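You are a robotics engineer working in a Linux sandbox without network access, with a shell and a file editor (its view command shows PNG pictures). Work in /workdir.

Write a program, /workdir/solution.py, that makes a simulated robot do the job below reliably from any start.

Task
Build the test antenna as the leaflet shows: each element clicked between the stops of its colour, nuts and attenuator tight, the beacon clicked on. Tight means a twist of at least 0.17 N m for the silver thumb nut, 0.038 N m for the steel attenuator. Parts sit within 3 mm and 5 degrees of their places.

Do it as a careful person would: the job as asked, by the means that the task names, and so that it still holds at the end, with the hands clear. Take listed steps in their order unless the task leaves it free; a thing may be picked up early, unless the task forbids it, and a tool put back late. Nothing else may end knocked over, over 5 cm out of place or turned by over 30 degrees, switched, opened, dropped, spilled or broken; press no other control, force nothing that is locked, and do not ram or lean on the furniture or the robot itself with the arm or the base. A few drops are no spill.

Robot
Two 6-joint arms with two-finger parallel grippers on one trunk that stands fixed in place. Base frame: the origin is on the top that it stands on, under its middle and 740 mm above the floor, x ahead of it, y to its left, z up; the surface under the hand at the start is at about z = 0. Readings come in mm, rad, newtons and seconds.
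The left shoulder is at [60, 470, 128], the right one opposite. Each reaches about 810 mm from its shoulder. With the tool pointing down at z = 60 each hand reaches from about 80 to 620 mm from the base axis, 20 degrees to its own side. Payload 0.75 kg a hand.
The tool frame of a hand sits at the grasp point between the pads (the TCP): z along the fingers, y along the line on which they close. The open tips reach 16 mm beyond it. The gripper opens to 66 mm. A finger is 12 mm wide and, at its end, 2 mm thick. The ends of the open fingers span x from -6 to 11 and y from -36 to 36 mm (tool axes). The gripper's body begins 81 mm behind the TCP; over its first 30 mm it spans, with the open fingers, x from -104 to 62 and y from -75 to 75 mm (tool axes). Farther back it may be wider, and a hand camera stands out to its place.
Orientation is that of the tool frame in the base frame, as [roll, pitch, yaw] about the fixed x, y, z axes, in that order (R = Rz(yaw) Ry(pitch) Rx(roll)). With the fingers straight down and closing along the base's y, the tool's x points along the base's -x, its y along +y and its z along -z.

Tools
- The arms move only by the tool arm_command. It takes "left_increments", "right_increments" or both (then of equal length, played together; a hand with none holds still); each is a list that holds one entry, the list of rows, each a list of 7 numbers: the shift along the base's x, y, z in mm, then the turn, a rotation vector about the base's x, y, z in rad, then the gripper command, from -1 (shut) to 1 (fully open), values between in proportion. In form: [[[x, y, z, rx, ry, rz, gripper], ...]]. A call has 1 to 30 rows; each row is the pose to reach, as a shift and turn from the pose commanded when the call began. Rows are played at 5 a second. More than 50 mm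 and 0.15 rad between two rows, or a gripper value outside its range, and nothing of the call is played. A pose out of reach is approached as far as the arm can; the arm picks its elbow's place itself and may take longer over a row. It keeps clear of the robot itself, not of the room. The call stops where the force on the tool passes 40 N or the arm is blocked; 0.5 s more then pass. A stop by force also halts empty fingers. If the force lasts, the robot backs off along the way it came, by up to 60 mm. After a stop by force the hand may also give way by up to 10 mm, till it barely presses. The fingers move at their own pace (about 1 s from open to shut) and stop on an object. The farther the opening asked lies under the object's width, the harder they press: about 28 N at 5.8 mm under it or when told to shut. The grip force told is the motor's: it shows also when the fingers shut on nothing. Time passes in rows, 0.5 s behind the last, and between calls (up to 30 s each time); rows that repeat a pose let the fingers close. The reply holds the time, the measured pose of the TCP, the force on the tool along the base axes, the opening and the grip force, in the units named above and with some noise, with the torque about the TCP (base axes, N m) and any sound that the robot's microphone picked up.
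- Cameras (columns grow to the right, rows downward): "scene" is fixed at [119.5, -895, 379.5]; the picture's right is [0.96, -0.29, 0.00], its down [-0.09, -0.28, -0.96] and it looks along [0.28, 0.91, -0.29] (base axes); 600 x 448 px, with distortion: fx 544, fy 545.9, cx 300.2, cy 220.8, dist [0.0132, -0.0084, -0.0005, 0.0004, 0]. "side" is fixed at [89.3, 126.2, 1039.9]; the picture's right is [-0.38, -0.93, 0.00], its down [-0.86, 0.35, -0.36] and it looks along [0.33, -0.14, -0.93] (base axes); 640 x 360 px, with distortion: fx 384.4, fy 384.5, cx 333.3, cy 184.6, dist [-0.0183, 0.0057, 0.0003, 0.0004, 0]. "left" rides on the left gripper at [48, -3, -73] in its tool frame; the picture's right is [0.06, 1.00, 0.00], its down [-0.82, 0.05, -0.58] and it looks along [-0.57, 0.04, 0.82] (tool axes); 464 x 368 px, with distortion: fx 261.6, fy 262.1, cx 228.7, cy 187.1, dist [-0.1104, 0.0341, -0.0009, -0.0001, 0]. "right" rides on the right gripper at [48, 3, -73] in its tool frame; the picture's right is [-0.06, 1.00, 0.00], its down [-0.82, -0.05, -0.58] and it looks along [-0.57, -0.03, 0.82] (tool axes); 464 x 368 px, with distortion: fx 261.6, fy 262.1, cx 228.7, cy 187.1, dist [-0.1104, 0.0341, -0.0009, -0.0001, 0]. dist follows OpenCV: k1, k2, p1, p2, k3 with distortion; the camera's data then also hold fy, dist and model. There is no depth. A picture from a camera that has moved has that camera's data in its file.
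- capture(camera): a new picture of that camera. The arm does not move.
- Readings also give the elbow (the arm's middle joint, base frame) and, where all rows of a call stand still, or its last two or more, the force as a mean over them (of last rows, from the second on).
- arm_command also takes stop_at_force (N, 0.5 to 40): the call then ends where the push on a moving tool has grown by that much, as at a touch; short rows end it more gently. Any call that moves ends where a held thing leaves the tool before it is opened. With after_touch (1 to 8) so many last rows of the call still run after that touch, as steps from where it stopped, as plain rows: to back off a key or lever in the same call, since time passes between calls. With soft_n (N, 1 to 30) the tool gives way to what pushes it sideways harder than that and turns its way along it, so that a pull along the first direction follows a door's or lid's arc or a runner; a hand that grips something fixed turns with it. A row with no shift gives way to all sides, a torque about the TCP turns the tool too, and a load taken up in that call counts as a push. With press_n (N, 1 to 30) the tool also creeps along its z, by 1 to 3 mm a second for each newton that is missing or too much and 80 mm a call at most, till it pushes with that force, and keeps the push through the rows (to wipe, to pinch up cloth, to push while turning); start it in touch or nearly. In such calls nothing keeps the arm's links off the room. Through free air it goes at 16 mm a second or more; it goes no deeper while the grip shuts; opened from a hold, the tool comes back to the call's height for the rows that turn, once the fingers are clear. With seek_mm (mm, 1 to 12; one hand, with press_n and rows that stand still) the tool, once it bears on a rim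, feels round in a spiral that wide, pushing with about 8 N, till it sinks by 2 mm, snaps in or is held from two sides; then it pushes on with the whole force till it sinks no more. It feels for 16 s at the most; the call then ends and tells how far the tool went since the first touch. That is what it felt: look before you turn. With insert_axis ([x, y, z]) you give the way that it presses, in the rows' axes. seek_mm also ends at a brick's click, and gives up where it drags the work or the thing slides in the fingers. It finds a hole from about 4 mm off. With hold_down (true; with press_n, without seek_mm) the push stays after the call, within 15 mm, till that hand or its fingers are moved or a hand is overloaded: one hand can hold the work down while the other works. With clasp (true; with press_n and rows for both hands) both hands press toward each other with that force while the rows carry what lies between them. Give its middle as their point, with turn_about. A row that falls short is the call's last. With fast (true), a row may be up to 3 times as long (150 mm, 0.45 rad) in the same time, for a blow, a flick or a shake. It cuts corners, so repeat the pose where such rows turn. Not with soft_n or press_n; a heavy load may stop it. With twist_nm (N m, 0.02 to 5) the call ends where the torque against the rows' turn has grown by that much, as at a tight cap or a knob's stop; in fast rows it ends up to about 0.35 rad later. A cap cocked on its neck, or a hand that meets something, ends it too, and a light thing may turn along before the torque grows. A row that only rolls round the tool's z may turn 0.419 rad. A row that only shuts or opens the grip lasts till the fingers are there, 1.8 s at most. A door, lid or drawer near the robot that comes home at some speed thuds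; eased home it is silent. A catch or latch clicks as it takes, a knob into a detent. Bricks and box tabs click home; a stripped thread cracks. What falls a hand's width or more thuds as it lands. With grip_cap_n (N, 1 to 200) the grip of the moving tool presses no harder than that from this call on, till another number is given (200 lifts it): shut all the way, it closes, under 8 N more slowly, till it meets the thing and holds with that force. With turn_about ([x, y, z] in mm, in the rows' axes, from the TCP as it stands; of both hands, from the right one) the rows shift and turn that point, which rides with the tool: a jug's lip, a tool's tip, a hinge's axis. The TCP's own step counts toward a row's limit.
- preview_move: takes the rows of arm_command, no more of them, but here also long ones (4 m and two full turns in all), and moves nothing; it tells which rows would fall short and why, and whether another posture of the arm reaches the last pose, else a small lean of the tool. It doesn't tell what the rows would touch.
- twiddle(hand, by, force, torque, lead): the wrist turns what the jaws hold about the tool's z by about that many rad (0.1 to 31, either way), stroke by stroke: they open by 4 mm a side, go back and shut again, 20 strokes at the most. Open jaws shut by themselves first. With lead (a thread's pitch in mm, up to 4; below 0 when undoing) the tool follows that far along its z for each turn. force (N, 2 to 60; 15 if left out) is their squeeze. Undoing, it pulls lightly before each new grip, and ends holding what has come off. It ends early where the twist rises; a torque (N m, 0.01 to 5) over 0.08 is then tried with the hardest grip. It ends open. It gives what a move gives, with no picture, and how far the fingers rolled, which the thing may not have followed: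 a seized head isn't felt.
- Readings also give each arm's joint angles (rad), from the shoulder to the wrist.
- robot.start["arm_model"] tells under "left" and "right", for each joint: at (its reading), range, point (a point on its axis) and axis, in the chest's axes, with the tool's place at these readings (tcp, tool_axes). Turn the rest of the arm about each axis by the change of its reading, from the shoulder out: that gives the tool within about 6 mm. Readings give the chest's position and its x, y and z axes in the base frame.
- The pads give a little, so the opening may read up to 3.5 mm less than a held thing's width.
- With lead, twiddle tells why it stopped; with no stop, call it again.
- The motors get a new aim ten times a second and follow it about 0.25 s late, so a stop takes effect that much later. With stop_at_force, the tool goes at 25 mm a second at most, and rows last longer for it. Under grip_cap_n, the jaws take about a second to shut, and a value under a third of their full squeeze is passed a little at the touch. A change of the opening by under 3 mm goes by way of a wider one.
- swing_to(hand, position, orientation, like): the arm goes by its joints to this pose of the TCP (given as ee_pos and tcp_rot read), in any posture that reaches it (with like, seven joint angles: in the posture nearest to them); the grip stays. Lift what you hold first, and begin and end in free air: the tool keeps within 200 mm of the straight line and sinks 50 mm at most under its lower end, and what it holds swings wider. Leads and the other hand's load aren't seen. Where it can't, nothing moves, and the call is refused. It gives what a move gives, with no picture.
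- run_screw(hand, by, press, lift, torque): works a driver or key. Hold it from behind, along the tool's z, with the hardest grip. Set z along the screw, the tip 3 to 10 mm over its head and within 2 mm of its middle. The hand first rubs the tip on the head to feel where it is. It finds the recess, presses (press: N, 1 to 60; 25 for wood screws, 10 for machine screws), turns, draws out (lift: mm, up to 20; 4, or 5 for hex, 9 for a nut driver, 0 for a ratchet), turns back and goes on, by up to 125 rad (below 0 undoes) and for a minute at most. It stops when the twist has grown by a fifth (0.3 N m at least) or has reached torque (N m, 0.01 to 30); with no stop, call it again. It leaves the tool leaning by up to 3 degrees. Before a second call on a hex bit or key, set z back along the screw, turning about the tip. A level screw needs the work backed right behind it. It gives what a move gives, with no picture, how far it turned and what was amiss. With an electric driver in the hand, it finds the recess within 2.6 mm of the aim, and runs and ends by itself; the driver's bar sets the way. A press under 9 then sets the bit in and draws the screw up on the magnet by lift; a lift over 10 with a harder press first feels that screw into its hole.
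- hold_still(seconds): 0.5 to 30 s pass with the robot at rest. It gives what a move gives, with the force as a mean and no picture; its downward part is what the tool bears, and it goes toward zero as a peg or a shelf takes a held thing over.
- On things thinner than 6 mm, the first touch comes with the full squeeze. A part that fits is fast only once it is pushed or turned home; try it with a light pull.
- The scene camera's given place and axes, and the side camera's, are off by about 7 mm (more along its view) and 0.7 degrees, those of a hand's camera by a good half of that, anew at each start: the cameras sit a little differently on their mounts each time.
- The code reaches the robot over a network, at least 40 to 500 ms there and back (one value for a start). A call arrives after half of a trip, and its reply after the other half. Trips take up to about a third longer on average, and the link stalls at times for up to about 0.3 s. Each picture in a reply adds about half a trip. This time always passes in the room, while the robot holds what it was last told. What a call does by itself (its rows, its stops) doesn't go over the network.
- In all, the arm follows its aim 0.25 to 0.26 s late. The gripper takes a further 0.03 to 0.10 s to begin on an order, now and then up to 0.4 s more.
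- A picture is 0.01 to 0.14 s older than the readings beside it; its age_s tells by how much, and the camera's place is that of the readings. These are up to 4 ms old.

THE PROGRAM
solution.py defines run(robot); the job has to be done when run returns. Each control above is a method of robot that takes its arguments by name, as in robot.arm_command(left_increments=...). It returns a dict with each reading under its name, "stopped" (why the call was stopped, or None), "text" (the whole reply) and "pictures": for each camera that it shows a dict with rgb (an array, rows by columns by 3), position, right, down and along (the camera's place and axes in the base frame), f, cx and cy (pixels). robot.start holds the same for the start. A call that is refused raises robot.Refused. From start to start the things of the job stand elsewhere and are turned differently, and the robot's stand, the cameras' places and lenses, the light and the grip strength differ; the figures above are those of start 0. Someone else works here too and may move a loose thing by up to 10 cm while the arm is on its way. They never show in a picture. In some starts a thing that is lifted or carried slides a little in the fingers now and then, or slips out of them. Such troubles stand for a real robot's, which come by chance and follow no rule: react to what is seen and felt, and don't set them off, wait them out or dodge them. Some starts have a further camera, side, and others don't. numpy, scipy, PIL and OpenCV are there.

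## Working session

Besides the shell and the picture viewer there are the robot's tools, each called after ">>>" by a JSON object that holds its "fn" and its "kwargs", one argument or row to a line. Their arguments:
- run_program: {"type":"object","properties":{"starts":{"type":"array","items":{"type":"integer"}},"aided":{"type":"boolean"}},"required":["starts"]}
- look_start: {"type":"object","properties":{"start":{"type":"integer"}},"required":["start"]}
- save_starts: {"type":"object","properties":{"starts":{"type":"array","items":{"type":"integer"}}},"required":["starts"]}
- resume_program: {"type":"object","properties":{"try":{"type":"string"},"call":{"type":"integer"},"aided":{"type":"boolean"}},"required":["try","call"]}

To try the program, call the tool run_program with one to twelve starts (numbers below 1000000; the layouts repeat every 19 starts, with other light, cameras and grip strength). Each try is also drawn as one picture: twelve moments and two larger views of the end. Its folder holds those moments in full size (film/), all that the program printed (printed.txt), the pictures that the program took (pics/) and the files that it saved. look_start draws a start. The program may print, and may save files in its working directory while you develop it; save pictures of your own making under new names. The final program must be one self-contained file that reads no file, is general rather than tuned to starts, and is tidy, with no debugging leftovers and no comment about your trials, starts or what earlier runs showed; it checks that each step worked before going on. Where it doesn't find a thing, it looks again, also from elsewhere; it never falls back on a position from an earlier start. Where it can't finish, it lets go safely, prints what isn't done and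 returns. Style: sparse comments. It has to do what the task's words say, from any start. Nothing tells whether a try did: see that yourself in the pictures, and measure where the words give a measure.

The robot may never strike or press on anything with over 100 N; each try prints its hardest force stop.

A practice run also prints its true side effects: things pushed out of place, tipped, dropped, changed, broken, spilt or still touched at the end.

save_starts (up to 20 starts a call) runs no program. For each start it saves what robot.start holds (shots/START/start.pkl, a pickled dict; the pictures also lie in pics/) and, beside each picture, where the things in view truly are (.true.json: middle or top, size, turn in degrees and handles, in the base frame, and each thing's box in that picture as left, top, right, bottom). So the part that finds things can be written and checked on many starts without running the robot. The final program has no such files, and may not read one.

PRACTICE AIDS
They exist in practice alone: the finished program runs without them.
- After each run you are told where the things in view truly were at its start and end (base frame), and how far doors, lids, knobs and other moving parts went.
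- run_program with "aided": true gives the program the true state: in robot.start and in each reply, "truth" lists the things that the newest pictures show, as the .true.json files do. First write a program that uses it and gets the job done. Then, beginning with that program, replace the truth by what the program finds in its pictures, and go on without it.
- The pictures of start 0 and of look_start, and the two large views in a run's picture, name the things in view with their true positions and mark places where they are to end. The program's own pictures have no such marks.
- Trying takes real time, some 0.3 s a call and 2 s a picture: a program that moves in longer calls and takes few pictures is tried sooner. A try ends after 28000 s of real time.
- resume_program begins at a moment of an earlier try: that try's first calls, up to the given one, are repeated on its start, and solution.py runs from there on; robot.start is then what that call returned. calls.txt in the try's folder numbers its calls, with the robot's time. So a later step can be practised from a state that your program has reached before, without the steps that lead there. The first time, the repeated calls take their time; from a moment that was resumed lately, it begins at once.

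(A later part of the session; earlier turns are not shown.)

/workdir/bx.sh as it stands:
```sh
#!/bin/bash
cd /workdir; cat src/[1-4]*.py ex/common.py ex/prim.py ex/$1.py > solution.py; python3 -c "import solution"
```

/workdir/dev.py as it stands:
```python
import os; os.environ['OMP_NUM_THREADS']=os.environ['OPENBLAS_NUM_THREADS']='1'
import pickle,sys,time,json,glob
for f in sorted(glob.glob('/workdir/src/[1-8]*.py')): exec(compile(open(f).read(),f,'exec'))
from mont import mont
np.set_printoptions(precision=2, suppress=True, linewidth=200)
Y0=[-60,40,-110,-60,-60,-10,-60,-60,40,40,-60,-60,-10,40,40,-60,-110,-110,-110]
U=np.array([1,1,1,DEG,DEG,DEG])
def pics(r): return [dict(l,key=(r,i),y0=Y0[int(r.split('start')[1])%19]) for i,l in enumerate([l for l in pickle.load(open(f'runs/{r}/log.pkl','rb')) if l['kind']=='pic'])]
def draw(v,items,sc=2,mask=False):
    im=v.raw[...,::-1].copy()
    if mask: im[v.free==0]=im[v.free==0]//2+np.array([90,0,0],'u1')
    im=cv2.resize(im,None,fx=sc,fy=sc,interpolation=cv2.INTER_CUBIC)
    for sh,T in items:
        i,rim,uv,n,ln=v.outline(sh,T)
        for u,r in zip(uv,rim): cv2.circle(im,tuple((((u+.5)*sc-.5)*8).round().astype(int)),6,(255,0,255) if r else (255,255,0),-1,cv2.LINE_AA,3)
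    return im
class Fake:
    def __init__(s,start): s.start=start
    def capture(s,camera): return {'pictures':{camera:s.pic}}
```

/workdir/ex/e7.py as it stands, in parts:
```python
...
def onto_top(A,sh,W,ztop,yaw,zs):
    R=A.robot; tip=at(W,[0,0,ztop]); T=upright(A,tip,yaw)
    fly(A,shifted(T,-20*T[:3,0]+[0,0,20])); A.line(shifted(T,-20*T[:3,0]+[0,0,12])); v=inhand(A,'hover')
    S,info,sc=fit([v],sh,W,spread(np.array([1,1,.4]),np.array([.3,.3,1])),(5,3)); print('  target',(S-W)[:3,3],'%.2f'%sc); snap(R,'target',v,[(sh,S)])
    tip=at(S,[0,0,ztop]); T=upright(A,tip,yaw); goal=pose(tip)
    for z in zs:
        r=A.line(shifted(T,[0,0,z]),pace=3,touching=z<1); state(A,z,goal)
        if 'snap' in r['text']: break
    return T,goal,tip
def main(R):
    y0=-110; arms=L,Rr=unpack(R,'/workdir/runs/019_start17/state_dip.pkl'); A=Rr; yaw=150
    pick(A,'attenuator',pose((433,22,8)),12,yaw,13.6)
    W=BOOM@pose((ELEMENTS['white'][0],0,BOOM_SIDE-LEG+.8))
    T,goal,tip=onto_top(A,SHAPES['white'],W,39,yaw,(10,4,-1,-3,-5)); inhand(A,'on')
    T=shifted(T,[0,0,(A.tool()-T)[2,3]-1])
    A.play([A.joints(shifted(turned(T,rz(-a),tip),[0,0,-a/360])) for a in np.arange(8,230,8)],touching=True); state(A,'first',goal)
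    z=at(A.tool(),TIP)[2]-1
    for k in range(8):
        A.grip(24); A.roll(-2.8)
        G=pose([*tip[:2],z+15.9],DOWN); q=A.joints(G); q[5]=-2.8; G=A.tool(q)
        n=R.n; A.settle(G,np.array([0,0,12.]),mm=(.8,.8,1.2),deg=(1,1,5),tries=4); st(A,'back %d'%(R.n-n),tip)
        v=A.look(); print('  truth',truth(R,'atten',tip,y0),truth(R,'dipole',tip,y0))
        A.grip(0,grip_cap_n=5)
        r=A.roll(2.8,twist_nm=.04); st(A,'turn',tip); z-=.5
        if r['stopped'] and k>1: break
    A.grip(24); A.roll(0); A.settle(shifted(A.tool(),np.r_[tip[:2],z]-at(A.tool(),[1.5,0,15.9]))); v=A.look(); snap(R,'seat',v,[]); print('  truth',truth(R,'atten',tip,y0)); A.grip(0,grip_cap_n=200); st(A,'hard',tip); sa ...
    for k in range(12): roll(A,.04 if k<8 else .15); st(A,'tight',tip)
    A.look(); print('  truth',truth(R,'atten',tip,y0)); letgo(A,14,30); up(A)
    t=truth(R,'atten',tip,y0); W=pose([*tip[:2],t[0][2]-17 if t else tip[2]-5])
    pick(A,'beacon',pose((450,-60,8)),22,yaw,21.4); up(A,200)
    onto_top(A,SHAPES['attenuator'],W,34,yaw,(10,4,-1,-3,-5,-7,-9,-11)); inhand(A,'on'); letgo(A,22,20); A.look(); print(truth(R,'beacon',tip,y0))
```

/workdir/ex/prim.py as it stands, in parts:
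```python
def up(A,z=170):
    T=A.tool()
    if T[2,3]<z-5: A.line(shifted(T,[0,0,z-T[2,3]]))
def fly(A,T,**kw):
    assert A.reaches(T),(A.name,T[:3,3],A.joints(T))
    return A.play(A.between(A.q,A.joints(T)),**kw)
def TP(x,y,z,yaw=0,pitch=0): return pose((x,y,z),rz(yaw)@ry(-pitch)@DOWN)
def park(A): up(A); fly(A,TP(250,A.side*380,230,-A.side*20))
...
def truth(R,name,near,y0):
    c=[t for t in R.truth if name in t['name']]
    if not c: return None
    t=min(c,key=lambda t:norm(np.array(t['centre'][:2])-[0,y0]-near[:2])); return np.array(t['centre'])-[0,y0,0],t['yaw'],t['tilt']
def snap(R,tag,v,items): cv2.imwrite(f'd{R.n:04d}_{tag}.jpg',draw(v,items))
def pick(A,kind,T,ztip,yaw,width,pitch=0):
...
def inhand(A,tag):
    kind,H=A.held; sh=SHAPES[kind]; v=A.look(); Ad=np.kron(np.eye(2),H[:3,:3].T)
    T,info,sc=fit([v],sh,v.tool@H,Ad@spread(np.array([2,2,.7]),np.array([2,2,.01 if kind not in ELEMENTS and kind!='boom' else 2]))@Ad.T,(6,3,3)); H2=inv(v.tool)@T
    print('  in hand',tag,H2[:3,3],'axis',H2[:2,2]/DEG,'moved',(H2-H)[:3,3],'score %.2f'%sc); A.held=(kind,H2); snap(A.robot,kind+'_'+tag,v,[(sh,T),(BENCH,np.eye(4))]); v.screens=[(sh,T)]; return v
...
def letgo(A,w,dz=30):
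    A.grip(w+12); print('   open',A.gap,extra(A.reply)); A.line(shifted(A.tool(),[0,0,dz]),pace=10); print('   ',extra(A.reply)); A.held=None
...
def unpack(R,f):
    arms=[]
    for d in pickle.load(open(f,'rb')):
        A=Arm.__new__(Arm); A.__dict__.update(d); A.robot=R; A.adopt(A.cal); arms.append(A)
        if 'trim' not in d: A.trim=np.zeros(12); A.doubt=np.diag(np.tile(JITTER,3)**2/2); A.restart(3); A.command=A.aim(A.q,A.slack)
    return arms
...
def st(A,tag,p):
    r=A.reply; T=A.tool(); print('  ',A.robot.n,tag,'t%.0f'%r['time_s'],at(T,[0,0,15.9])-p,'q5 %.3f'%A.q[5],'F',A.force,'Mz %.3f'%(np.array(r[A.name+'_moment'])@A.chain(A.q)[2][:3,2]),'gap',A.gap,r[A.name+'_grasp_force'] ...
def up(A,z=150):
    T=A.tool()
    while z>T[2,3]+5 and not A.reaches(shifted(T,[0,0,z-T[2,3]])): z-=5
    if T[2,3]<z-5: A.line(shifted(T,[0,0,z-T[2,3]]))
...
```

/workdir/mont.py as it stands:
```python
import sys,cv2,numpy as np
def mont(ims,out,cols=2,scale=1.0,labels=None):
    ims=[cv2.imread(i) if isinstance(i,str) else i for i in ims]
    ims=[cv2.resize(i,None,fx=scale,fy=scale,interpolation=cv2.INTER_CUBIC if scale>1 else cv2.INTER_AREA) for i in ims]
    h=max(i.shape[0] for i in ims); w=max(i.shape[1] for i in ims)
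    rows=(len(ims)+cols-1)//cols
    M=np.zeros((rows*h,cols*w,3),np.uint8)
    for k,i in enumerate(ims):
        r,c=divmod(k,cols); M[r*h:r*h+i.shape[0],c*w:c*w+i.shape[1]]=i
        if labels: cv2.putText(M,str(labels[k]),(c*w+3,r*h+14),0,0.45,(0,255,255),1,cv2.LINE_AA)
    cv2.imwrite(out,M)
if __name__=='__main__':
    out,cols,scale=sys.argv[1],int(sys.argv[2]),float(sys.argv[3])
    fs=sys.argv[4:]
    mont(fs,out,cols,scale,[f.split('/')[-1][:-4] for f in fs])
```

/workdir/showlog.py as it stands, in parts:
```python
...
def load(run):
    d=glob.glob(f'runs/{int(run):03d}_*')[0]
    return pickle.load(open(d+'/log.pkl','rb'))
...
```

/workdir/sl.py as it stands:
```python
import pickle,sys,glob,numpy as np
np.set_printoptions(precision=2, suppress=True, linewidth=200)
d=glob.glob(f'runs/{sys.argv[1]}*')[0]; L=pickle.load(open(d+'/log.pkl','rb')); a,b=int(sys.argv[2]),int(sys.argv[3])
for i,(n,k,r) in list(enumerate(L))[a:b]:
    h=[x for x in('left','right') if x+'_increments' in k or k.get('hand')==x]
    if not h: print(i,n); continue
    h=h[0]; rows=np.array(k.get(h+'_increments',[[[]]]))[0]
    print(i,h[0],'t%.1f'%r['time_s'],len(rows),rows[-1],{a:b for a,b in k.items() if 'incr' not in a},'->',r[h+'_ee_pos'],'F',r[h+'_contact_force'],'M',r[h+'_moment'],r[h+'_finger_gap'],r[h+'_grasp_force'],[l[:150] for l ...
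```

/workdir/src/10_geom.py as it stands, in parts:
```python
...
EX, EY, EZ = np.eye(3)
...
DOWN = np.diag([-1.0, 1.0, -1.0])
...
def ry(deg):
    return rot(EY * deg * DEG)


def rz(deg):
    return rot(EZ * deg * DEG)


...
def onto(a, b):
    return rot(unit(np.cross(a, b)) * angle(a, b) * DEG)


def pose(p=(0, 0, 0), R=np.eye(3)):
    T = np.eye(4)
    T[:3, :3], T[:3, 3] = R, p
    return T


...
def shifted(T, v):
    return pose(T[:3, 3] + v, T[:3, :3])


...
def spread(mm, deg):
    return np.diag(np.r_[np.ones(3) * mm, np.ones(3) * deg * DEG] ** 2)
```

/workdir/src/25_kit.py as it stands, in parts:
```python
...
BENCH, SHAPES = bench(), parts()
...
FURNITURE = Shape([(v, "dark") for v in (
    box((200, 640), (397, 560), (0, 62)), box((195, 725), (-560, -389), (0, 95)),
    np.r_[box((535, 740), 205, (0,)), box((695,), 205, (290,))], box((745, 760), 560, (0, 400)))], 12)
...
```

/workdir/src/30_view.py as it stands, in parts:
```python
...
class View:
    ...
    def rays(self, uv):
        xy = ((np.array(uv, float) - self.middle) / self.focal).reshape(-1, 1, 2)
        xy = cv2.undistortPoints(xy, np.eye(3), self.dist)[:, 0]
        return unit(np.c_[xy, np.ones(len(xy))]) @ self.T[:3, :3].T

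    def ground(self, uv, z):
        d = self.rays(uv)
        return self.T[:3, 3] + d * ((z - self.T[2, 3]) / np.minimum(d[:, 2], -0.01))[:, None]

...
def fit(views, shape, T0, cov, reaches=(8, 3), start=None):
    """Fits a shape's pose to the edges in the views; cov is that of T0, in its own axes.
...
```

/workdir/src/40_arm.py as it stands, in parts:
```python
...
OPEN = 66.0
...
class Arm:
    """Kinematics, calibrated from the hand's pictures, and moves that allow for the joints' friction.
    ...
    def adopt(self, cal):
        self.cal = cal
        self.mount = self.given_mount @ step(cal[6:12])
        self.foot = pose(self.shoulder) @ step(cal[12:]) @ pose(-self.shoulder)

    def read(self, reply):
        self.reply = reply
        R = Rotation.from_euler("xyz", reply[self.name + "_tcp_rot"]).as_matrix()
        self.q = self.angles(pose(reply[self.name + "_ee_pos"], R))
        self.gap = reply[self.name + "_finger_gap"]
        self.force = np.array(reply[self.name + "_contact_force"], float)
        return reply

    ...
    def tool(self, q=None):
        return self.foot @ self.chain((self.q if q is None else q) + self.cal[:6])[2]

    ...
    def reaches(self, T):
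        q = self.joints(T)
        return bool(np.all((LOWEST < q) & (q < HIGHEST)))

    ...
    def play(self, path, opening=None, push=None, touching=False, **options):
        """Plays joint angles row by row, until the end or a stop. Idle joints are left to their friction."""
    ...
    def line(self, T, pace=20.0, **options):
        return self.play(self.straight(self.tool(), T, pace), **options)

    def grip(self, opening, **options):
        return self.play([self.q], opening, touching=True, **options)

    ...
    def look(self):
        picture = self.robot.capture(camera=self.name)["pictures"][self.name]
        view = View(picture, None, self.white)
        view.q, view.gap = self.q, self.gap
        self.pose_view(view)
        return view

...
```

>>> {"fn": "resume_program", "kwargs": {
  "try": "019_start17",
  "call": 370,
  "aided": true
}}

```text
start 17: the program ran to its end; ended at 578 s after 98 calls; force stops 0; side effects: none; picture: runs/020_start17/film.png
truly, at the start (base frame, mm): aluminium boom middle [273.0, -110.0, 24.0], turned -90.0 degrees; black post middle [116.0, -3.0, 23.0], turned -67.0 degrees; cream bush middle [231.0, 128.0, 14.0], turned 38.0 degrees; black post middle [463.0, -230.0, 31.0], turned -47.0 degrees; cream bush middle [394.0, -350.0, 14.0], turned 0.0 degrees; silver thumb nut middle [295.0, 126.0, 15.0], turned -90.0 degrees; silver thumb nut middle [305.0, -340.0, 16.0], turned 56.0 degrees; black reflector middle [463.0, -397.0, 24.0], turned -171.0 degrees; white dipole middle [549.0, 211.0, 20.0], turned 44.0 degrees; brown director middle [436.0, -288.0, 24.0], turned 28.0 degrees; red director middle [473.0, -36.0, 24.0], turned 5.0 degrees; orange director middle [219.0,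 -419.0, 19.0], turned -107.0 degrees; yellow director middle [457.0, 40.0, 24.0], turned 96.0 degrees; green director middle [526.0, -449.0, 16.0], turned 118.0 degrees; blue director middle [343.0, 179.0, 24.0], turned 95.0 degrees; purple director middle [192.0, -62.0, 16.0], turned 58.0 degrees
truly, at the end (base frame, mm): aluminium boom middle [366.0, -110.0, 89.0], turned -90.0 degrees; black post middle [365.0, 67.0, 45.0], turned -68.0 degrees; cream bush middle [365.0, 67.0, 74.0], turned 36.0 degrees; black post middle [366.0, -286.0, 45.0], turned -47.0 degrees; cream bush middle [366.0, -285.0, 74.0], turned -41.0 degrees; silver thumb nut middle [366.0, 66.0, 102.0], turned -99.0 degrees; silver thumb nut middle [306.0, -340.0, 16.0], turned 56.0 degrees; black reflector middle [463.0, -397.0, 24.0], turned -171.0 degrees; white dipole middle [365.0, -8.0, 107.0], turned 88.0 degrees; brown director middle [366.0, -46.0, 102.0], turned 92.0 degrees; red director middle [473.0, -36.0, 24.0], turned 5.0 degrees; orange director middle [219.0, -419.0, 19.0], turned -107.0 degrees; yellow director middle [457.0, 40.0, 24.0], turned 96.0 degrees; green director middle [366.0, -182.0, 102.0], turned 87.0 degrees; blue director middle [343.0, 179.0, 24.0], turned 95.0 degrees; purple director middle [192.0, -62.0, 16.0], turned 58.0 degrees
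)
   429 turn t525 [ 1.8  -0.74 10.37] q5 -0.661 F [-2.9 -5.9 -2.1] Mz -0.003 gap 0.1 0.0 ['stopped in row 7 (right hand): the held thing left the tool; the commanded pose is now the']
  truth None
   435 hard t530 [1.15 2.28 4.27] q5 -0.011 F [10.6 14.5  8. ] Mz -0.022 gap 12.3 32.9 []
SAVED seat 435
   436 tight t531 [0.63 1.89 5.47] q5 0.016 F [ -7.4 -10.1  -0.7] Mz -0.024 gap 12.3 33.3 []
   437 tight t532 [0.57 1.78 4.17] q5 0.052 F [ 8.8 13.9  8.5] Mz -0.075 gap 12.3 33.5 []
   438 tight t532 [0.52 1.57 8.28] q5 0.100 F [-10.5 -14.4  -8.3] Mz -0.078 gap 12.3 33.1 []
   439 tight t533 [0.6  1.68 8.37] q5 0.131 F [ 0.2 -0.9 -0.4] Mz -0.189 gap 12.3 32.8 []
   440 tight t534 [0.69 1.59 8.36] q5 0.171 F [0.2 1.1 1.1] Mz -0.186 gap 12.4 32.5 []
   441 tight t535 [0.7  1.58 8.37] q5 0.211 F [ 0.  -0.3  0.6] Mz -0.166 gap 12.5 32.7 []
   442 tight t535 [0.78 1.59 8.36] q5 0.253 F [0.1 0.3 1.7] Mz -0.145 gap 12.5 33.2 []
   443 tight t536 [0.8  1.59 8.37] q5 0.299 F [-4.8 -9.  -4.3] Mz -0.145 gap 12.5 33.5 []
   444 tight t537 [1.52 1.51 8.57] q5 0.447 F [1.5 2.8 0.8] Mz -0.049 gap 12.4 32.4 []
   445 tight t538 [1.71 1.42 8.56] q5 0.592 F [2.8 2.8 2.2] Mz -0.168 gap 12.4 32.9 []
   446 tight t539 [2.24 1.2  6.56] q5 0.740 F [ 9.5 12.4  9. ] Mz -0.165 gap 12.5 33.2 []
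   447 tight t540 [2.55 0.7  6.46] q5 0.894 F [10.2 12.7  8. ] Mz -0.073 gap 12.5 32.9 []
  truth None
   open 26.6 {}
    {}
beacon seen [451.04 -56.13   7.94] [-0.06 -0.    0.  ] score 0.09
  over [-2.66 33.91 59.83]
  near [ 11.92 -13.11  30.37]
  settled 5 140.35 [  4.65 -88.76  18.03]
  gap 0.0 18.7 {} [  3.42 -34.3   31.51]
  in hand shut [106.61 -59.25  86.55] axis [ 7.37 20.02] moved [0. 0. 0.] score 0.00
  gap 0.0
Traceback (most recent call last):
  File "solution.py", line 819, in run
    try: main(R)
         ~~~~^^^
  File "solution.py", line 882, in main
    onto_top(A,SHAPES['attenuator'],W,34,yaw,(10,4,-1,-3,-5,-7,-9,-11)); inhand(A,'on'); letgo(A,22,20); A.look(); print(truth(R,'beacon',tip,y0))
    ~~~~~~~~^^^^^^^^^^^^^^^^^^^^^^^^^^^^^^^^^^^^^^^^^^^^^^^^^^^^^^^^^^^
  File "solution.py", line 854, in onto_top
    fly(A,shifted(T,-20*T[:3,0]+[0,0,20])); A.line(shifted(T,-20*T[:3,0]+[0,0,12])); v=inhand(A,'hover')
    ~~~^^^^^^^^^^^^^^^^^^^^^^^^^^^^^^^^^^^
  File "solution.py", line 756, in fly
    assert A.reaches(T),(A.name,T[:3,3],A.joints(T))
           ~~~~~~~~~^^^
AssertionError: ('right', array([232.78, 146.9 , 258.53]), array([ 1.25,  0.89,  0.19, -0.04,  2.42, -1.41]))
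```

```bash
cd /workdir; head -30 runs/020_start17/printed.txt;  python3 mont.py v/a.png 3 0.6 runs/020_start17/d*.jpg
```

```text
attenuator seen [433.15  22.1    8.07] [ 0.07  0.02 -0.  ] score 0.80
  over [-0.12 -1.46 14.21]
  near [-0.18 -0.36  1.02]
  settled 0 0.85 [-0.18 -0.36  1.02]
  gap 12.6 33.0 {} [-0.3  0.3 -0.4]
  in hand shut [ 3.64  0.27 28.97] axis [ 0.25 -1.14] moved [-0.32  0.71  0.45] score 0.70
  gap 12.6
  in hand hover [ 3.58  0.17 28.69] axis [ 0.76 -0.42] moved [-0.07 -0.1  -0.28] score 0.92
  target [1.04 0.03 0.09] 0.82
   383 10 [-1.5   0.74 10.03] [ 0.02 -0.21] F [-10.3 -14.6  -5.7] gap 12.6 []
   384 4 [-0.62  0.2   4.02] [ 0.02 -0.2 ] F [11.5 17.1  4.4] gap 12.6 []
   385 -1 [ 0.04  0.03 -0.77] [ 0.04 -0.02] F [ 7.9 13.   4.2] gap 12.6 []
   386 -3 [-0.37  0.13 -3.19] [ 0.03 -0.14] F [11.1 18.5  4.6] gap 12.6 []
   387 -5 [-0.26  0.27 -3.55] [-0.36 -0.25] F [ 6.1 10.  15.8] gap 12.6 []
  in hand on [ 3.48  0.18 28.61] axis [ 1.05 -0.48] moved [-0.1   0.01 -0.09] score 0.87
   390 first [-0.09  0.02 -3.96] [-0.1   0.06] F [ 9.7 16.4  5.3] gap 12.6 ['pop']
   396 back 3 t481 [0.04 0.69 8.57] q5 -2.803 F [2.5 3.2 1.5] Mz 0.018 gap 24.0 0.0 []
  truth None (array([366., 102., 105.]), 89.0, 0)
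   400 turn t487 [ 1.01  1.42 14.57] q5 2.799 F [4.7 7.5 3.2] Mz -0.039 gap 13.0 6.2 []
   407 back 4 t495 [-0.29  0.79  8.89] q5 -2.804 F [ -8.8 -12.6  -4.6] Mz 0.002 gap 24.1 0.0 []
  truth None (array([366., 102., 107.]), 90.0, 0)
   411 turn t500 [-0.08  0.41 14.52] q5 2.794 F [-5.2 -8.  -4.5] Mz 0.012 gap 13.6 6.9 []
   415 back 1 t506 [-0.11  0.09  6.36] q5 -2.801 F [0.3 0.6 3. ] Mz -0.016 gap 24.1 0.0 []
  truth None (array([366., 102., 107.]), 91.0, 0)
   419 turn t512 [-0.33  0.17  5.66] q5 2.798 F [4.  6.9 1.1] Mz -0.047 gap 13.4 5.9 []
   426 back 4 t521 [ 0.35 -0.21  5.16] q5 -2.802 F [ 4.7  6.  -1.3] Mz 0.035 gap 24.4 0.0 []
  truth None (array([366., 102., 107.]), 88.0, 0)
   429 turn t525 [ 1.8  -0.74 10.37] q5 -0.661 F [-2.9 -5.9 -2.1] Mz -0.003 gap 0.1 0.0 ['stopped in row 7 (right hand): the held thing left the tool; the commanded pose is now the']
  truth None
   435 hard t530 [1.15 2.28 4.27] q5 -0.011 F [10.6 14.5  8. ] Mz -0.022 gap 12.3 32.9 []
```

View /workdir/v/a.png

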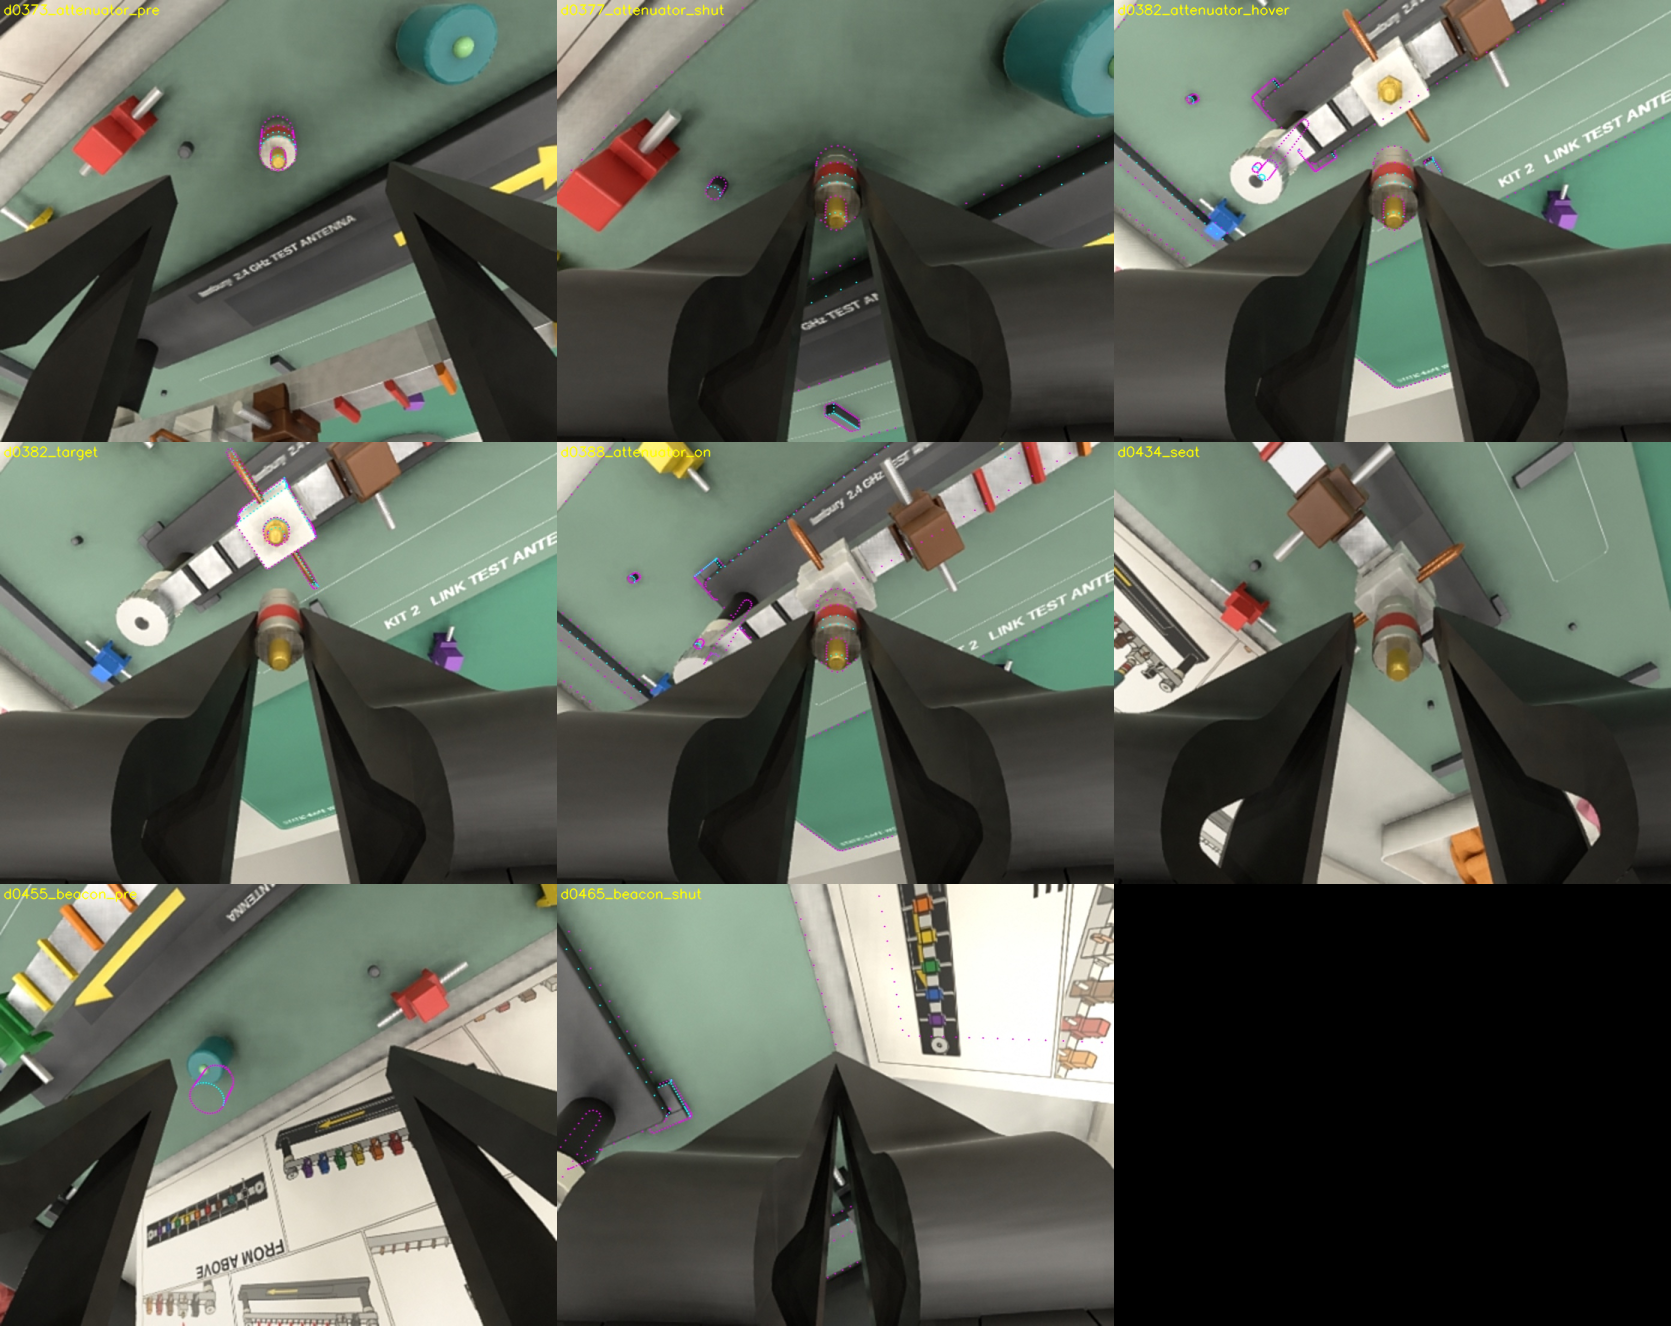

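```bash
cd /workdir; python3 sl.py 020 0 100 | grep heard; python3 sl.py 020 17 32 | cut -c1-250;  python3 sl.py 018 0 100 | grep heard; python3 sl.py 013 0 100 | grep heard; python3 sl.py 010 0 200 | grep heard
```

```text
20 r t473.3 9 [-3.69 -2.99 -1.06  0.01  0.1  -1.25 -1.  ] {} -> [364.4, -10.9, 152.1] F [9.7, 16.4, 5.3] M [-0.22, 0.1, 0.06] 12.6 33.3 ['heard: pop']
17 r t466.1 1 [  1.29   1.21 -25.84  -0.04   0.02  -0.    -1.  ] {} -> [359.4, -5.1, 152.4] F [6.1, 10.0, 15.8] M [-0.27, 0.24, 0.02] 12.6 32.8 []
18 capture
19 r t470.9 20 [ 7.28 -3.85 24.56  0.    0.15 -2.65 -1.  ] {} -> [366.8, -7.0, 152.4] F [-1.4, -0.2, -6.8] M [0.24, -0.11, 0.01] 12.6 33.4 []
20 r t473.3 9 [-3.69 -2.99 -1.06  0.01  0.1  -1.25 -1.  ] {} -> [364.4, -10.9, 152.1] F [9.7, 16.4, 5.3] M [-0.22, 0.1, 0.06] 12.6 33.3 ['heard: pop']
21 r t474.6 1 [ 0.56  1.02 -8.18 -0.01  0.01  0.01 -0.27] {} -> [364.4, -11.0, 150.8] F [6.2, 9.5, 3.2] M [-0.15, 0.12, -0.04] 24.0 0.1 []
22 r t476.7 7 [ 0.04  0.08 -0.93  0.04 -0.21  2.72 -0.27] {'fast': True} -> [364.4, -11.7, 152.5] F [-6.8, -9.1, -5.2] M [0.14, -0.09, -0.02] 24.0 0.1 []
23 r t478.5 6 [-0.08 -0.13 -0.44  0.03 -0.17  2.32 -0.27] {'fast': True} -> [365.2, -11.0, 151.5] F [-3.1, -4.3, -2.3] M [0.15, -0.16, -0.03] 24.0 0.0 []
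24 r t479.3 1 [-1.63  4.52  0.03  0.   -0.02  0.01 -0.27] {} -> [363.5, -6.4, 151.2] F [7.7, 10.8, 4.3] M [-0.11, 0.13, -0.02] 24.0 0.0 []
25 r t480.1 1 [-0.99 -1.49 -0.12 -0.01  0.    0.   -0.27] {} -> [362.1, -8.9, 151.8] F [-7.4, -9.7, -5.3] M [0.12, -0.19, -0.04] 24.0 0.1 []
26 r t480.9 1 [ 0.99  1.49  0.12  0.01 -0.   -0.   -0.27] {} -> [363.2, -6.7, 151.9] F [2.5, 3.2, 1.5] M [-0.09, 0.14, -0.01] 24.0 0.0 []
27 capture
28 r t482.4 1 [ 0.58 -0.34  1.16  0.   -0.   -0.   -1.  ] {'grip_cap_n': 5} -> [363.6, -6.4, 153.5] F [8.6, 13.2, 9.7] M [-0.23, 0.09, 0.0] 13.1 6.4 []
29 r t484.8 7 [ 0.48  0.39  2.08  0.03  0.22 -2.8  -1.  ] {'fast': True, 'twist_nm': 0.04} -> [364.2, -6.3, 154.0] F [7.6, 10.3, 5.5] M [-0.16, 0.19, 0.02] 13.0 5.7 []
30 r t486.9 7 [-0.07 -0.14 -0.47  0.04  0.23 -2.79 -1.  ] {'fast': True, 'twist_nm': 0.04} -> [364.0, -6.2, 157.9] F [4.7, 7.5, 3.2] M [-0.16, 0.18, 0.05] 13.0 6.2 []
31 r t488.2 1 [ 0.32  0.09  4.39  0.   -0.    0.01 -0.27] {} -> [364.2, -6.5, 160.4] F [-0.5, 1.0, 0.2] M [-0.09, 0.14, 0.0] 24.1 0.2 []
```

```bash
cd /workdir; python3 - <<'E'
s=open('ex/e7.py').read()
s=s[:s.index('def main')].replace('N0=370','N0=435').replace("T=upright(A,tip,yaw)","T=upright(A,tip,yaw,25)").replace("-20*T[:3,0]","-20*T[:3,0]*[1,1,0]")+'''
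def upright(A,p,yaw,pitch):
    H=A.held[1]; R0=rz(yaw)@ry(-pitch)@DOWN; R0=onto(R0@H[:3,2],EZ)@R0
    return pose(p-R0@H[:3,3],R0)
def main(R):
    y0=-110; arms=L,Rr=unpack(R,'/workdir/runs/020_start17/state_seat.pkl'); A=Rr; yaw=45; tip=np.array([366,102.2,124])
    for p in (.6,1,1.2,1.4,1.6,0): A.play([A.q],push=np.array([0,1,1,0,0,0])*p,touching=True); st(A,p,tip)
    A.grip(30); A.line(shifted(A.tool(),[0,0,15])); v=A.look(); sh=SHAPES['attenuator']
    W,info,sc=fit([v],sh,pose((366,102.2,118)),spread(np.array([.5,.5,2]),.1),(6,3)); print(W[:3,3],sc); snap(R,'att',v,[(sh,W)])
    A.line(shifted(A.tool(),[0,0,10])); fly(A,TP(366,70,200,yaw,25)); A.grip(OPEN); v2=A.look(); W,info,sc=fit([v,v2],sh,W,spread(2,.1),(6,3)); print(W[:3,3],sc); fly(A,TP(430,-60,190,yaw,25))
    T=pose((450,-60,8)); pick(A,'beacon',T,22,80,21.4,25); up(A,200); fly(A,TP(375,90,215,yaw,25))
    onto_top(A,sh,W,34,yaw,(10,4,-1,-3,-5,-7,-9,-11)); inhand(A,'on'); letgo(A,22,20); V=[A.look()]; fly(A,TP(330,50,200,0,30),opening=OPEN); V.append(A.look())
    B,info,sc=fit(V,SHAPES['beacon'],shifted(W,[0,0,28]),spread(2,.1),(6,3)); print(B[:3,3],sc); snap(R,'bea',V[1],[(sh,W),(SHAPES['beacon'],B)]); print(truth(R,'dipole',tip,y0))
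    for x,y,z,yaw,p in ((300,-200,230,-70,20),(420,-250,200,-60,15),(480,-320,200,-10,20),(200,-200,230,170,0),(180,-100,200,140,25)):
        T=TP(x,y,z,yaw,p)
        if A.reaches(T): fly(A,T); snap(R,'env',A.look(),[(FURNITURE,np.eye(4))])
    park(A); A=L
    for x,y,z,yaw,p in ((300,280,200,60,20),(480,330,200,10,20),(200,330,230,-130,0)):
        T=TP(x,y,z,yaw,p)
        if A.reaches(T): fly(A,T,opening=OPEN); snap(R,'env',A.look(),[(FURNITURE,np.eye(4))])
'''
open('ex/e8.py','w').write(s)
E
./bx.sh e8
```

```text
(no output)
```

>>> {"fn": "resume_program", "kwargs": {
  "try": "020_start17",
  "call": 435,
  "aided": true
}}

```text
start 17: the program ran to its end; ended at 609 s after 65 calls; force stops 0; side effects: none; picture: runs/021_start17/film.png
truly, at the start (base frame, mm): aluminium boom middle [273.0, -110.0, 24.0], turned -90.0 degrees; black post middle [116.0, -3.0, 23.0], turned -67.0 degrees; cream bush middle [231.0, 128.0, 14.0], turned 38.0 degrees; black post middle [463.0, -230.0, 31.0], turned -47.0 degrees; cream bush middle [394.0, -350.0, 14.0], turned 0.0 degrees; silver thumb nut middle [295.0, 126.0, 15.0], turned -90.0 degrees; silver thumb nut middle [305.0, -340.0, 16.0], turned 56.0 degrees; black reflector middle [463.0, -397.0, 24.0], turned -171.0 degrees; white dipole middle [549.0, 211.0, 20.0], turned 44.0 degrees; brown director middle [436.0, -288.0, 24.0], turned 28.0 degrees; red director middle [473.0, -36.0, 24.0], turned 5.0 degrees; orange director middle [219.0, -419.0, 19.0], turned -107.0 degrees; yellow director middle [457.0, 40.0, 24.0], turned 96.0 degrees; green director middle [526.0, -449.0, 16.0], turned 118.0 degrees; blue director middle [343.0, 179.0, 24.0], turned 95.0 degrees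; purple director middle [192.0, -62.0, 16.0], turned 58.0 degrees
truly, at the end (base frame, mm): aluminium boom middle [366.0, -110.0, 89.0], turned -90.0 degrees; black post middle [365.0, 67.0, 45.0], turned -68.0 degrees; cream bush middle [365.0, 67.0, 74.0], turned 36.0 degrees; black post middle [366.0, -286.0, 45.0], turned -47.0 degrees; cream bush middle [366.0, -285.0, 74.0], turned -41.0 degrees; silver thumb nut middle [366.0, 66.0, 102.0], turned -99.0 degrees; silver thumb nut middle [306.0, -340.0, 16.0], turned 56.0 degrees; black reflector middle [463.0, -397.0, 24.0], turned -171.0 degrees; white dipole middle [365.0, -8.0, 105.0], turned 91.0 degrees; brown director middle [366.0, -46.0, 102.0], turned 92.0 degrees; red director middle [473.0, -36.0, 24.0], turned 5.0 degrees; orange director middle [219.0, -419.0, 19.0], turned -107.0 degrees; yellow director middle [457.0, 40.0, 24.0], turned 96.0 degrees; green director middle [366.0, -182.0, 102.0], turned 87.0 degrees; blue director middle [343.0, 179.0, 24.0], turned 95.0 degrees; purple director middle [192.0, -62.0, 16.0], turned 58.0 degrees
   436 0.6 t531 [0.94 1.33 5.67] q5 -0.185 F [ 6.4 11.1 11.4] Mz -0.012 gap 12.4 33.4 []
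   437 1 t532 [0.2  1.11 5.57] q5 -0.350 F [ -8.  -10.6   0.2] Mz 0.056 gap 12.4 32.9 []
   438 1.2 t533 [-0.15  1.11  5.35] q5 -0.517 F [-0.1  0.1  7.2] Mz 0.038 gap 12.4 33.6 []
   439 1.4 t534 [-0.25  0.96  5.37] q5 -0.685 F [ 2.6  4.7 10.9] Mz 0.047 gap 12.4 32.8 []
   440 1.6 t535 [-0.6   0.74  5.27] q5 -0.853 F [ -7.6 -10.7   5.1] Mz -0.001 gap 12.4 32.7 []
   441 0 t536 [-0.63  0.6   5.61] q5 -1.018 F [ 9.9 15.6  8.1] Mz 0.035 gap 12.4 32.8 []
[366.23 102.27 119.17] 0.8219577995114253
[365.82 102.81 117.76] 0.821222055919306
beacon seen [450.26 -59.15   7.88] [ 0.12 -0.   -0.  ] score 0.12
  over [ 4.71 -6.7  14.92]
  near [ 2.68 -4.86  1.93]
  settled 5 0.99 [ 0.29 -0.43 -0.45]
  gap 0.0 19.8 {} [ 0.4  -1.81 -0.09]
  in hand shut [ 8.62  0.99 36.22] axis [-24.78   0.67] moved [-1.79  0.31 -0.13] score 0.12
  gap 0.0
  in hand hover [ 7.   -0.25 36.11] axis [-24.61   0.33] moved [-1.62 -1.23 -0.11] score 0.09
  target [-0.2  -0.43  0.16] 0.81
   469 10 [2.26 0.33 9.24] [ 0.88 -0.47] F [6.3 9.9 2.9] gap 0.0 []
   470 4 [ 1.8  -0.95  3.71] [ 0.55 -0.06] F [ 8.1 10.9  2.4] gap 0.0 []
   471 -1 [ 0.9  -1.19 -2.18] [ 0.55 -0.06] F [7.7 9.9 1.8] gap 0.0 []
   472 -3 [ 0.53 -0.58 -2.66] [ 0.47 -0.22] F [1.1 1.  0. ] gap 0.0 []
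   473 -5 [ 0.78 -0.3  -5.46] [ 0.47 -0.22] F [0.  1.6 3.8] gap 0.0 []
   474 -7 [ 1.38 -1.07 -5.54] [0.36 0.04] F [1.9 1.8 2.5] gap 0.0 []
   475 -9 [ 0.73 -1.1  -8.17] [0.52 0.05] F [3.8 5.4 3.8] gap 0.0 []
   476 -11 [ 0.44 -0.95 -9.95] [ 0.44 -0.04] F [3.4 4.8 2.3] gap 0.0 []
  in hand on [ 5.55  0.52 36.08] axis [-24.21   0.66] moved [-1.45  0.76 -0.03] score 0.25
   open 33.9 {}
    {}
[366.98 103.29 146.38] 0.12685766294503822
(array([365., 102., 105.]), 91.0, 0)
```

```bash
cd /workdir; python3 mont.py v/a.png 3 0.6 runs/021_start17/d*{target,bea,env}.jpg
```

```text
(no output)
```

View /workdir/v/a.png

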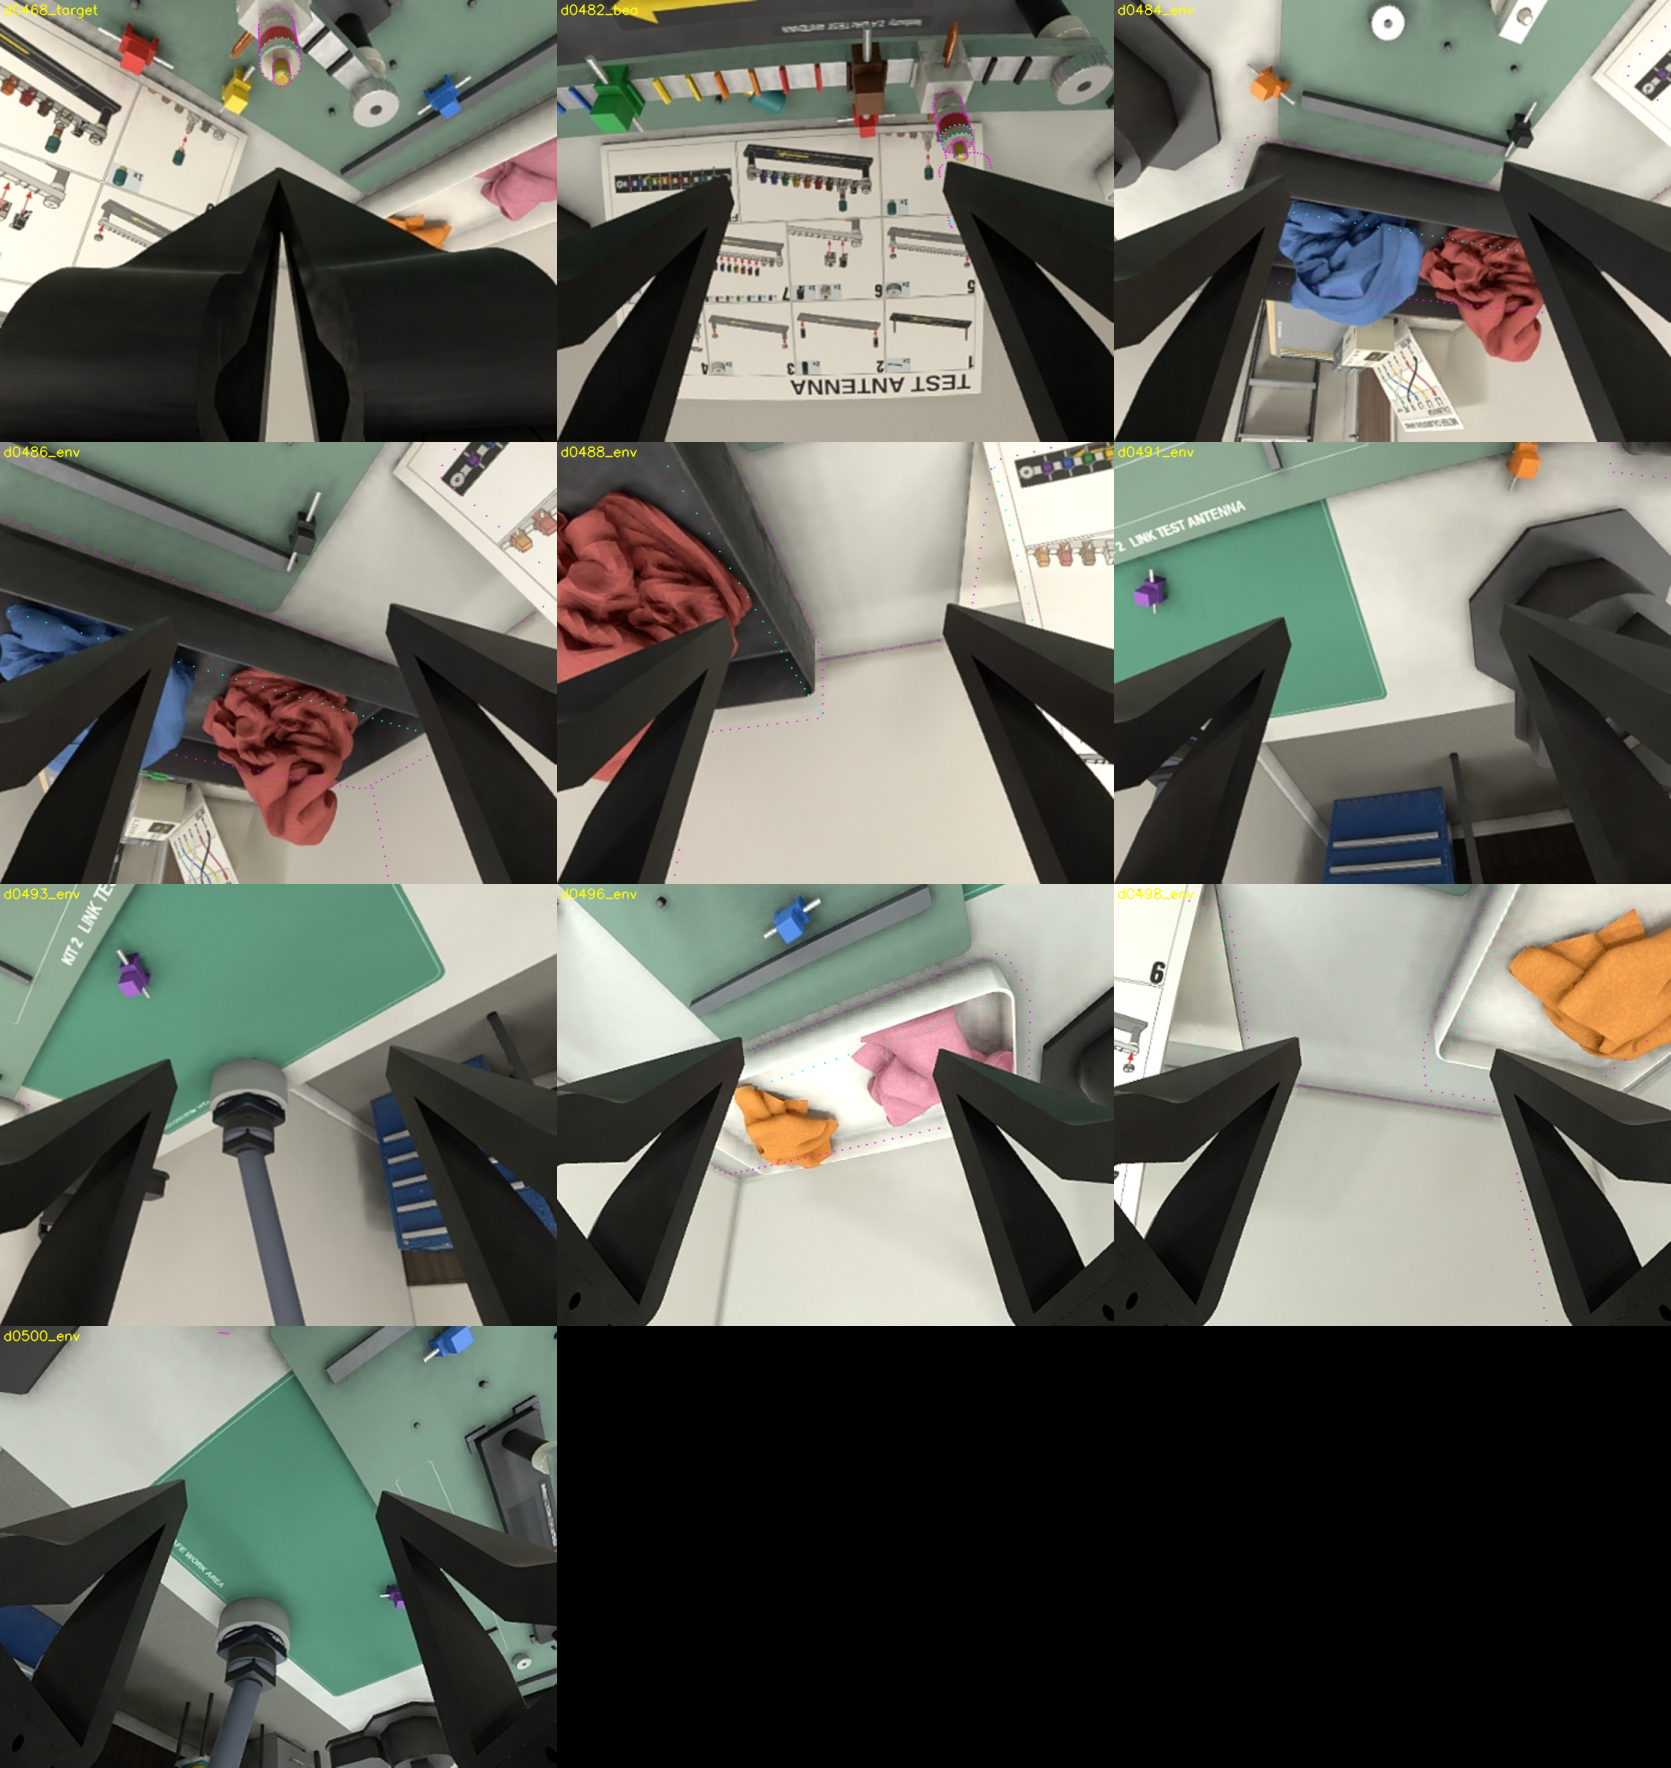

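```bash
cd /workdir; cat >> dev.py <<'E'
def load_log(run):
    d=glob.glob(f'/workdir/runs/{run}')[0]; L=pickle.load(open(d+'/log.pkl','rb'))
    fs=sorted(glob.glob(d+'/pics/*.png'),key=lambda f:int(f.split('/')[-1].split('_')[0])); n=sum(l[0]=='capture' for l in L); fs=fs[len(fs)-n:]
    for l in L:
        if l[0]=='capture': l[2]['pictures'][l[1]['camera']]['file']=fs.pop(0)
    return L
def views_of(run,arms):
    V=[]; F=Fake(None)
    for n,k,r in load_log(run):
        for A in arms:
            if A.name+'_ee_pos' in r: A.read(r)
            if n=='capture' and k['camera']==A.name:
                F.pic=r['pictures'][A.name]; F.pic['rgb']=cv2.imread(F.pic['file'])[...,::-1].copy(); A.robot=F; v=A.look(); v.arm=A; v.truth=r.get('truth'); V.append(v)
    return V
def unpack(f):
    arms=[]
    for d in pickle.load(open(f,'rb')):
        A=Arm.__new__(Arm); A.__dict__.update(d); A.adopt(A.cal); arms.append(A)
    return arms
def tri(*obs):
    M=np.zeros((3,3)); b=np.zeros(3)
    for v,uv in obs: d=v.rays([uv])[0]; P=np.eye(3)-np.outer(d,d); M+=P; b+=P@v.T[:3,3]
    return np.linalg.solve(M,b)
E
cat > t4.py <<'E'
from dev import *
arms=unpack('runs/020_start17/state_seat.pkl'); V=views_of('021*',arms)[-8:]
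def px(k,x,y): k2=k+2; return V[k],((x-557*(k2%3))/1.2,(y-442*(k2//3))/1.2)
def gr(o,z): return o[0].ground([o[1]],z)[0]
def ony(o,y): d=o[0].rays([o[1]])[0]; c=o[0].T[:3,3]; return c+d*(y-c[1])/d[1]
print('bin rim',ony(px(0,1400,210),-392),ony(px(1,300,682),-392),ony(px(2,810,690),-392),ony(px(0,1265,195),-392),'foot',gr(px(0,1265,145),0),gr(px(2,815,655),0))
print('red peak',tri(px(0,1520,355),px(1,310,840)),'red edge',tri(px(0,1425,262),px(1,208,705)))
print('tray',ony(px(5,900,1022),400),ony(px(5,800,1066),400),ony(px(6,1440,1050),400),ony(px(5,1005,992),405),gr(px(5,900,995),0))
print('wall corner',gr(px(5,742,1180),0))
print('mast',gr(px(4,212,1075),0),gr(px(4,286,1075),0),gr(px(4,250,1060),0),tri(px(4,249,1150),px(7,247,1680)),'arm base',[gr(px(3,*p),0) for p in ((1470,600),(1525,522),(1622,510),(1478,675))],arms[1].foot@[60,-470,0,1],arms[1].foot@[0,0,0,1])
print('table edge',gr(px(3,1270,738),0),gr(px(4,550,950),0))
E
python3 t4.py
```

```text
bin rim [ 371.62 -392.     65.77] [ 518.3  -392.     74.82] [ 686.92 -392.     80.56] [ 230.65 -392.     78.52] foot [ 212.84 -401.05    0.  ] [ 732.47 -400.18    0.  ]
red peak [ 613.78 -543.29  177.27] red edge [ 464.96 -534.66   37.04]
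tray [299.24 400.    41.02] [401.05 400.    52.48] [602.78 400.    42.65] [211.94 405.    42.29] [295.06 403.35   0.  ]
wall corner [750.02 710.83   0.  ]
mast [ 45.24 133.61   0.  ] [-23.8   65.16   0.  ] [31.22 75.73  0.  ] [ -2.34 112.17  97.16] arm base [array([ 100.95, -259.78,    0.  ]), array([ 167.07, -316.71,    0.  ]), array([ 160.07, -405.82,    0.  ]), array([   0.73, -260.94,    0.  ])] [  63.45 -358.94    4.47    1.  ] [ -0.62 110.52   4.54   1.  ]
table edge [-47.94  39.32   0.  ] [ -46.3 -229.1    0. ]
```

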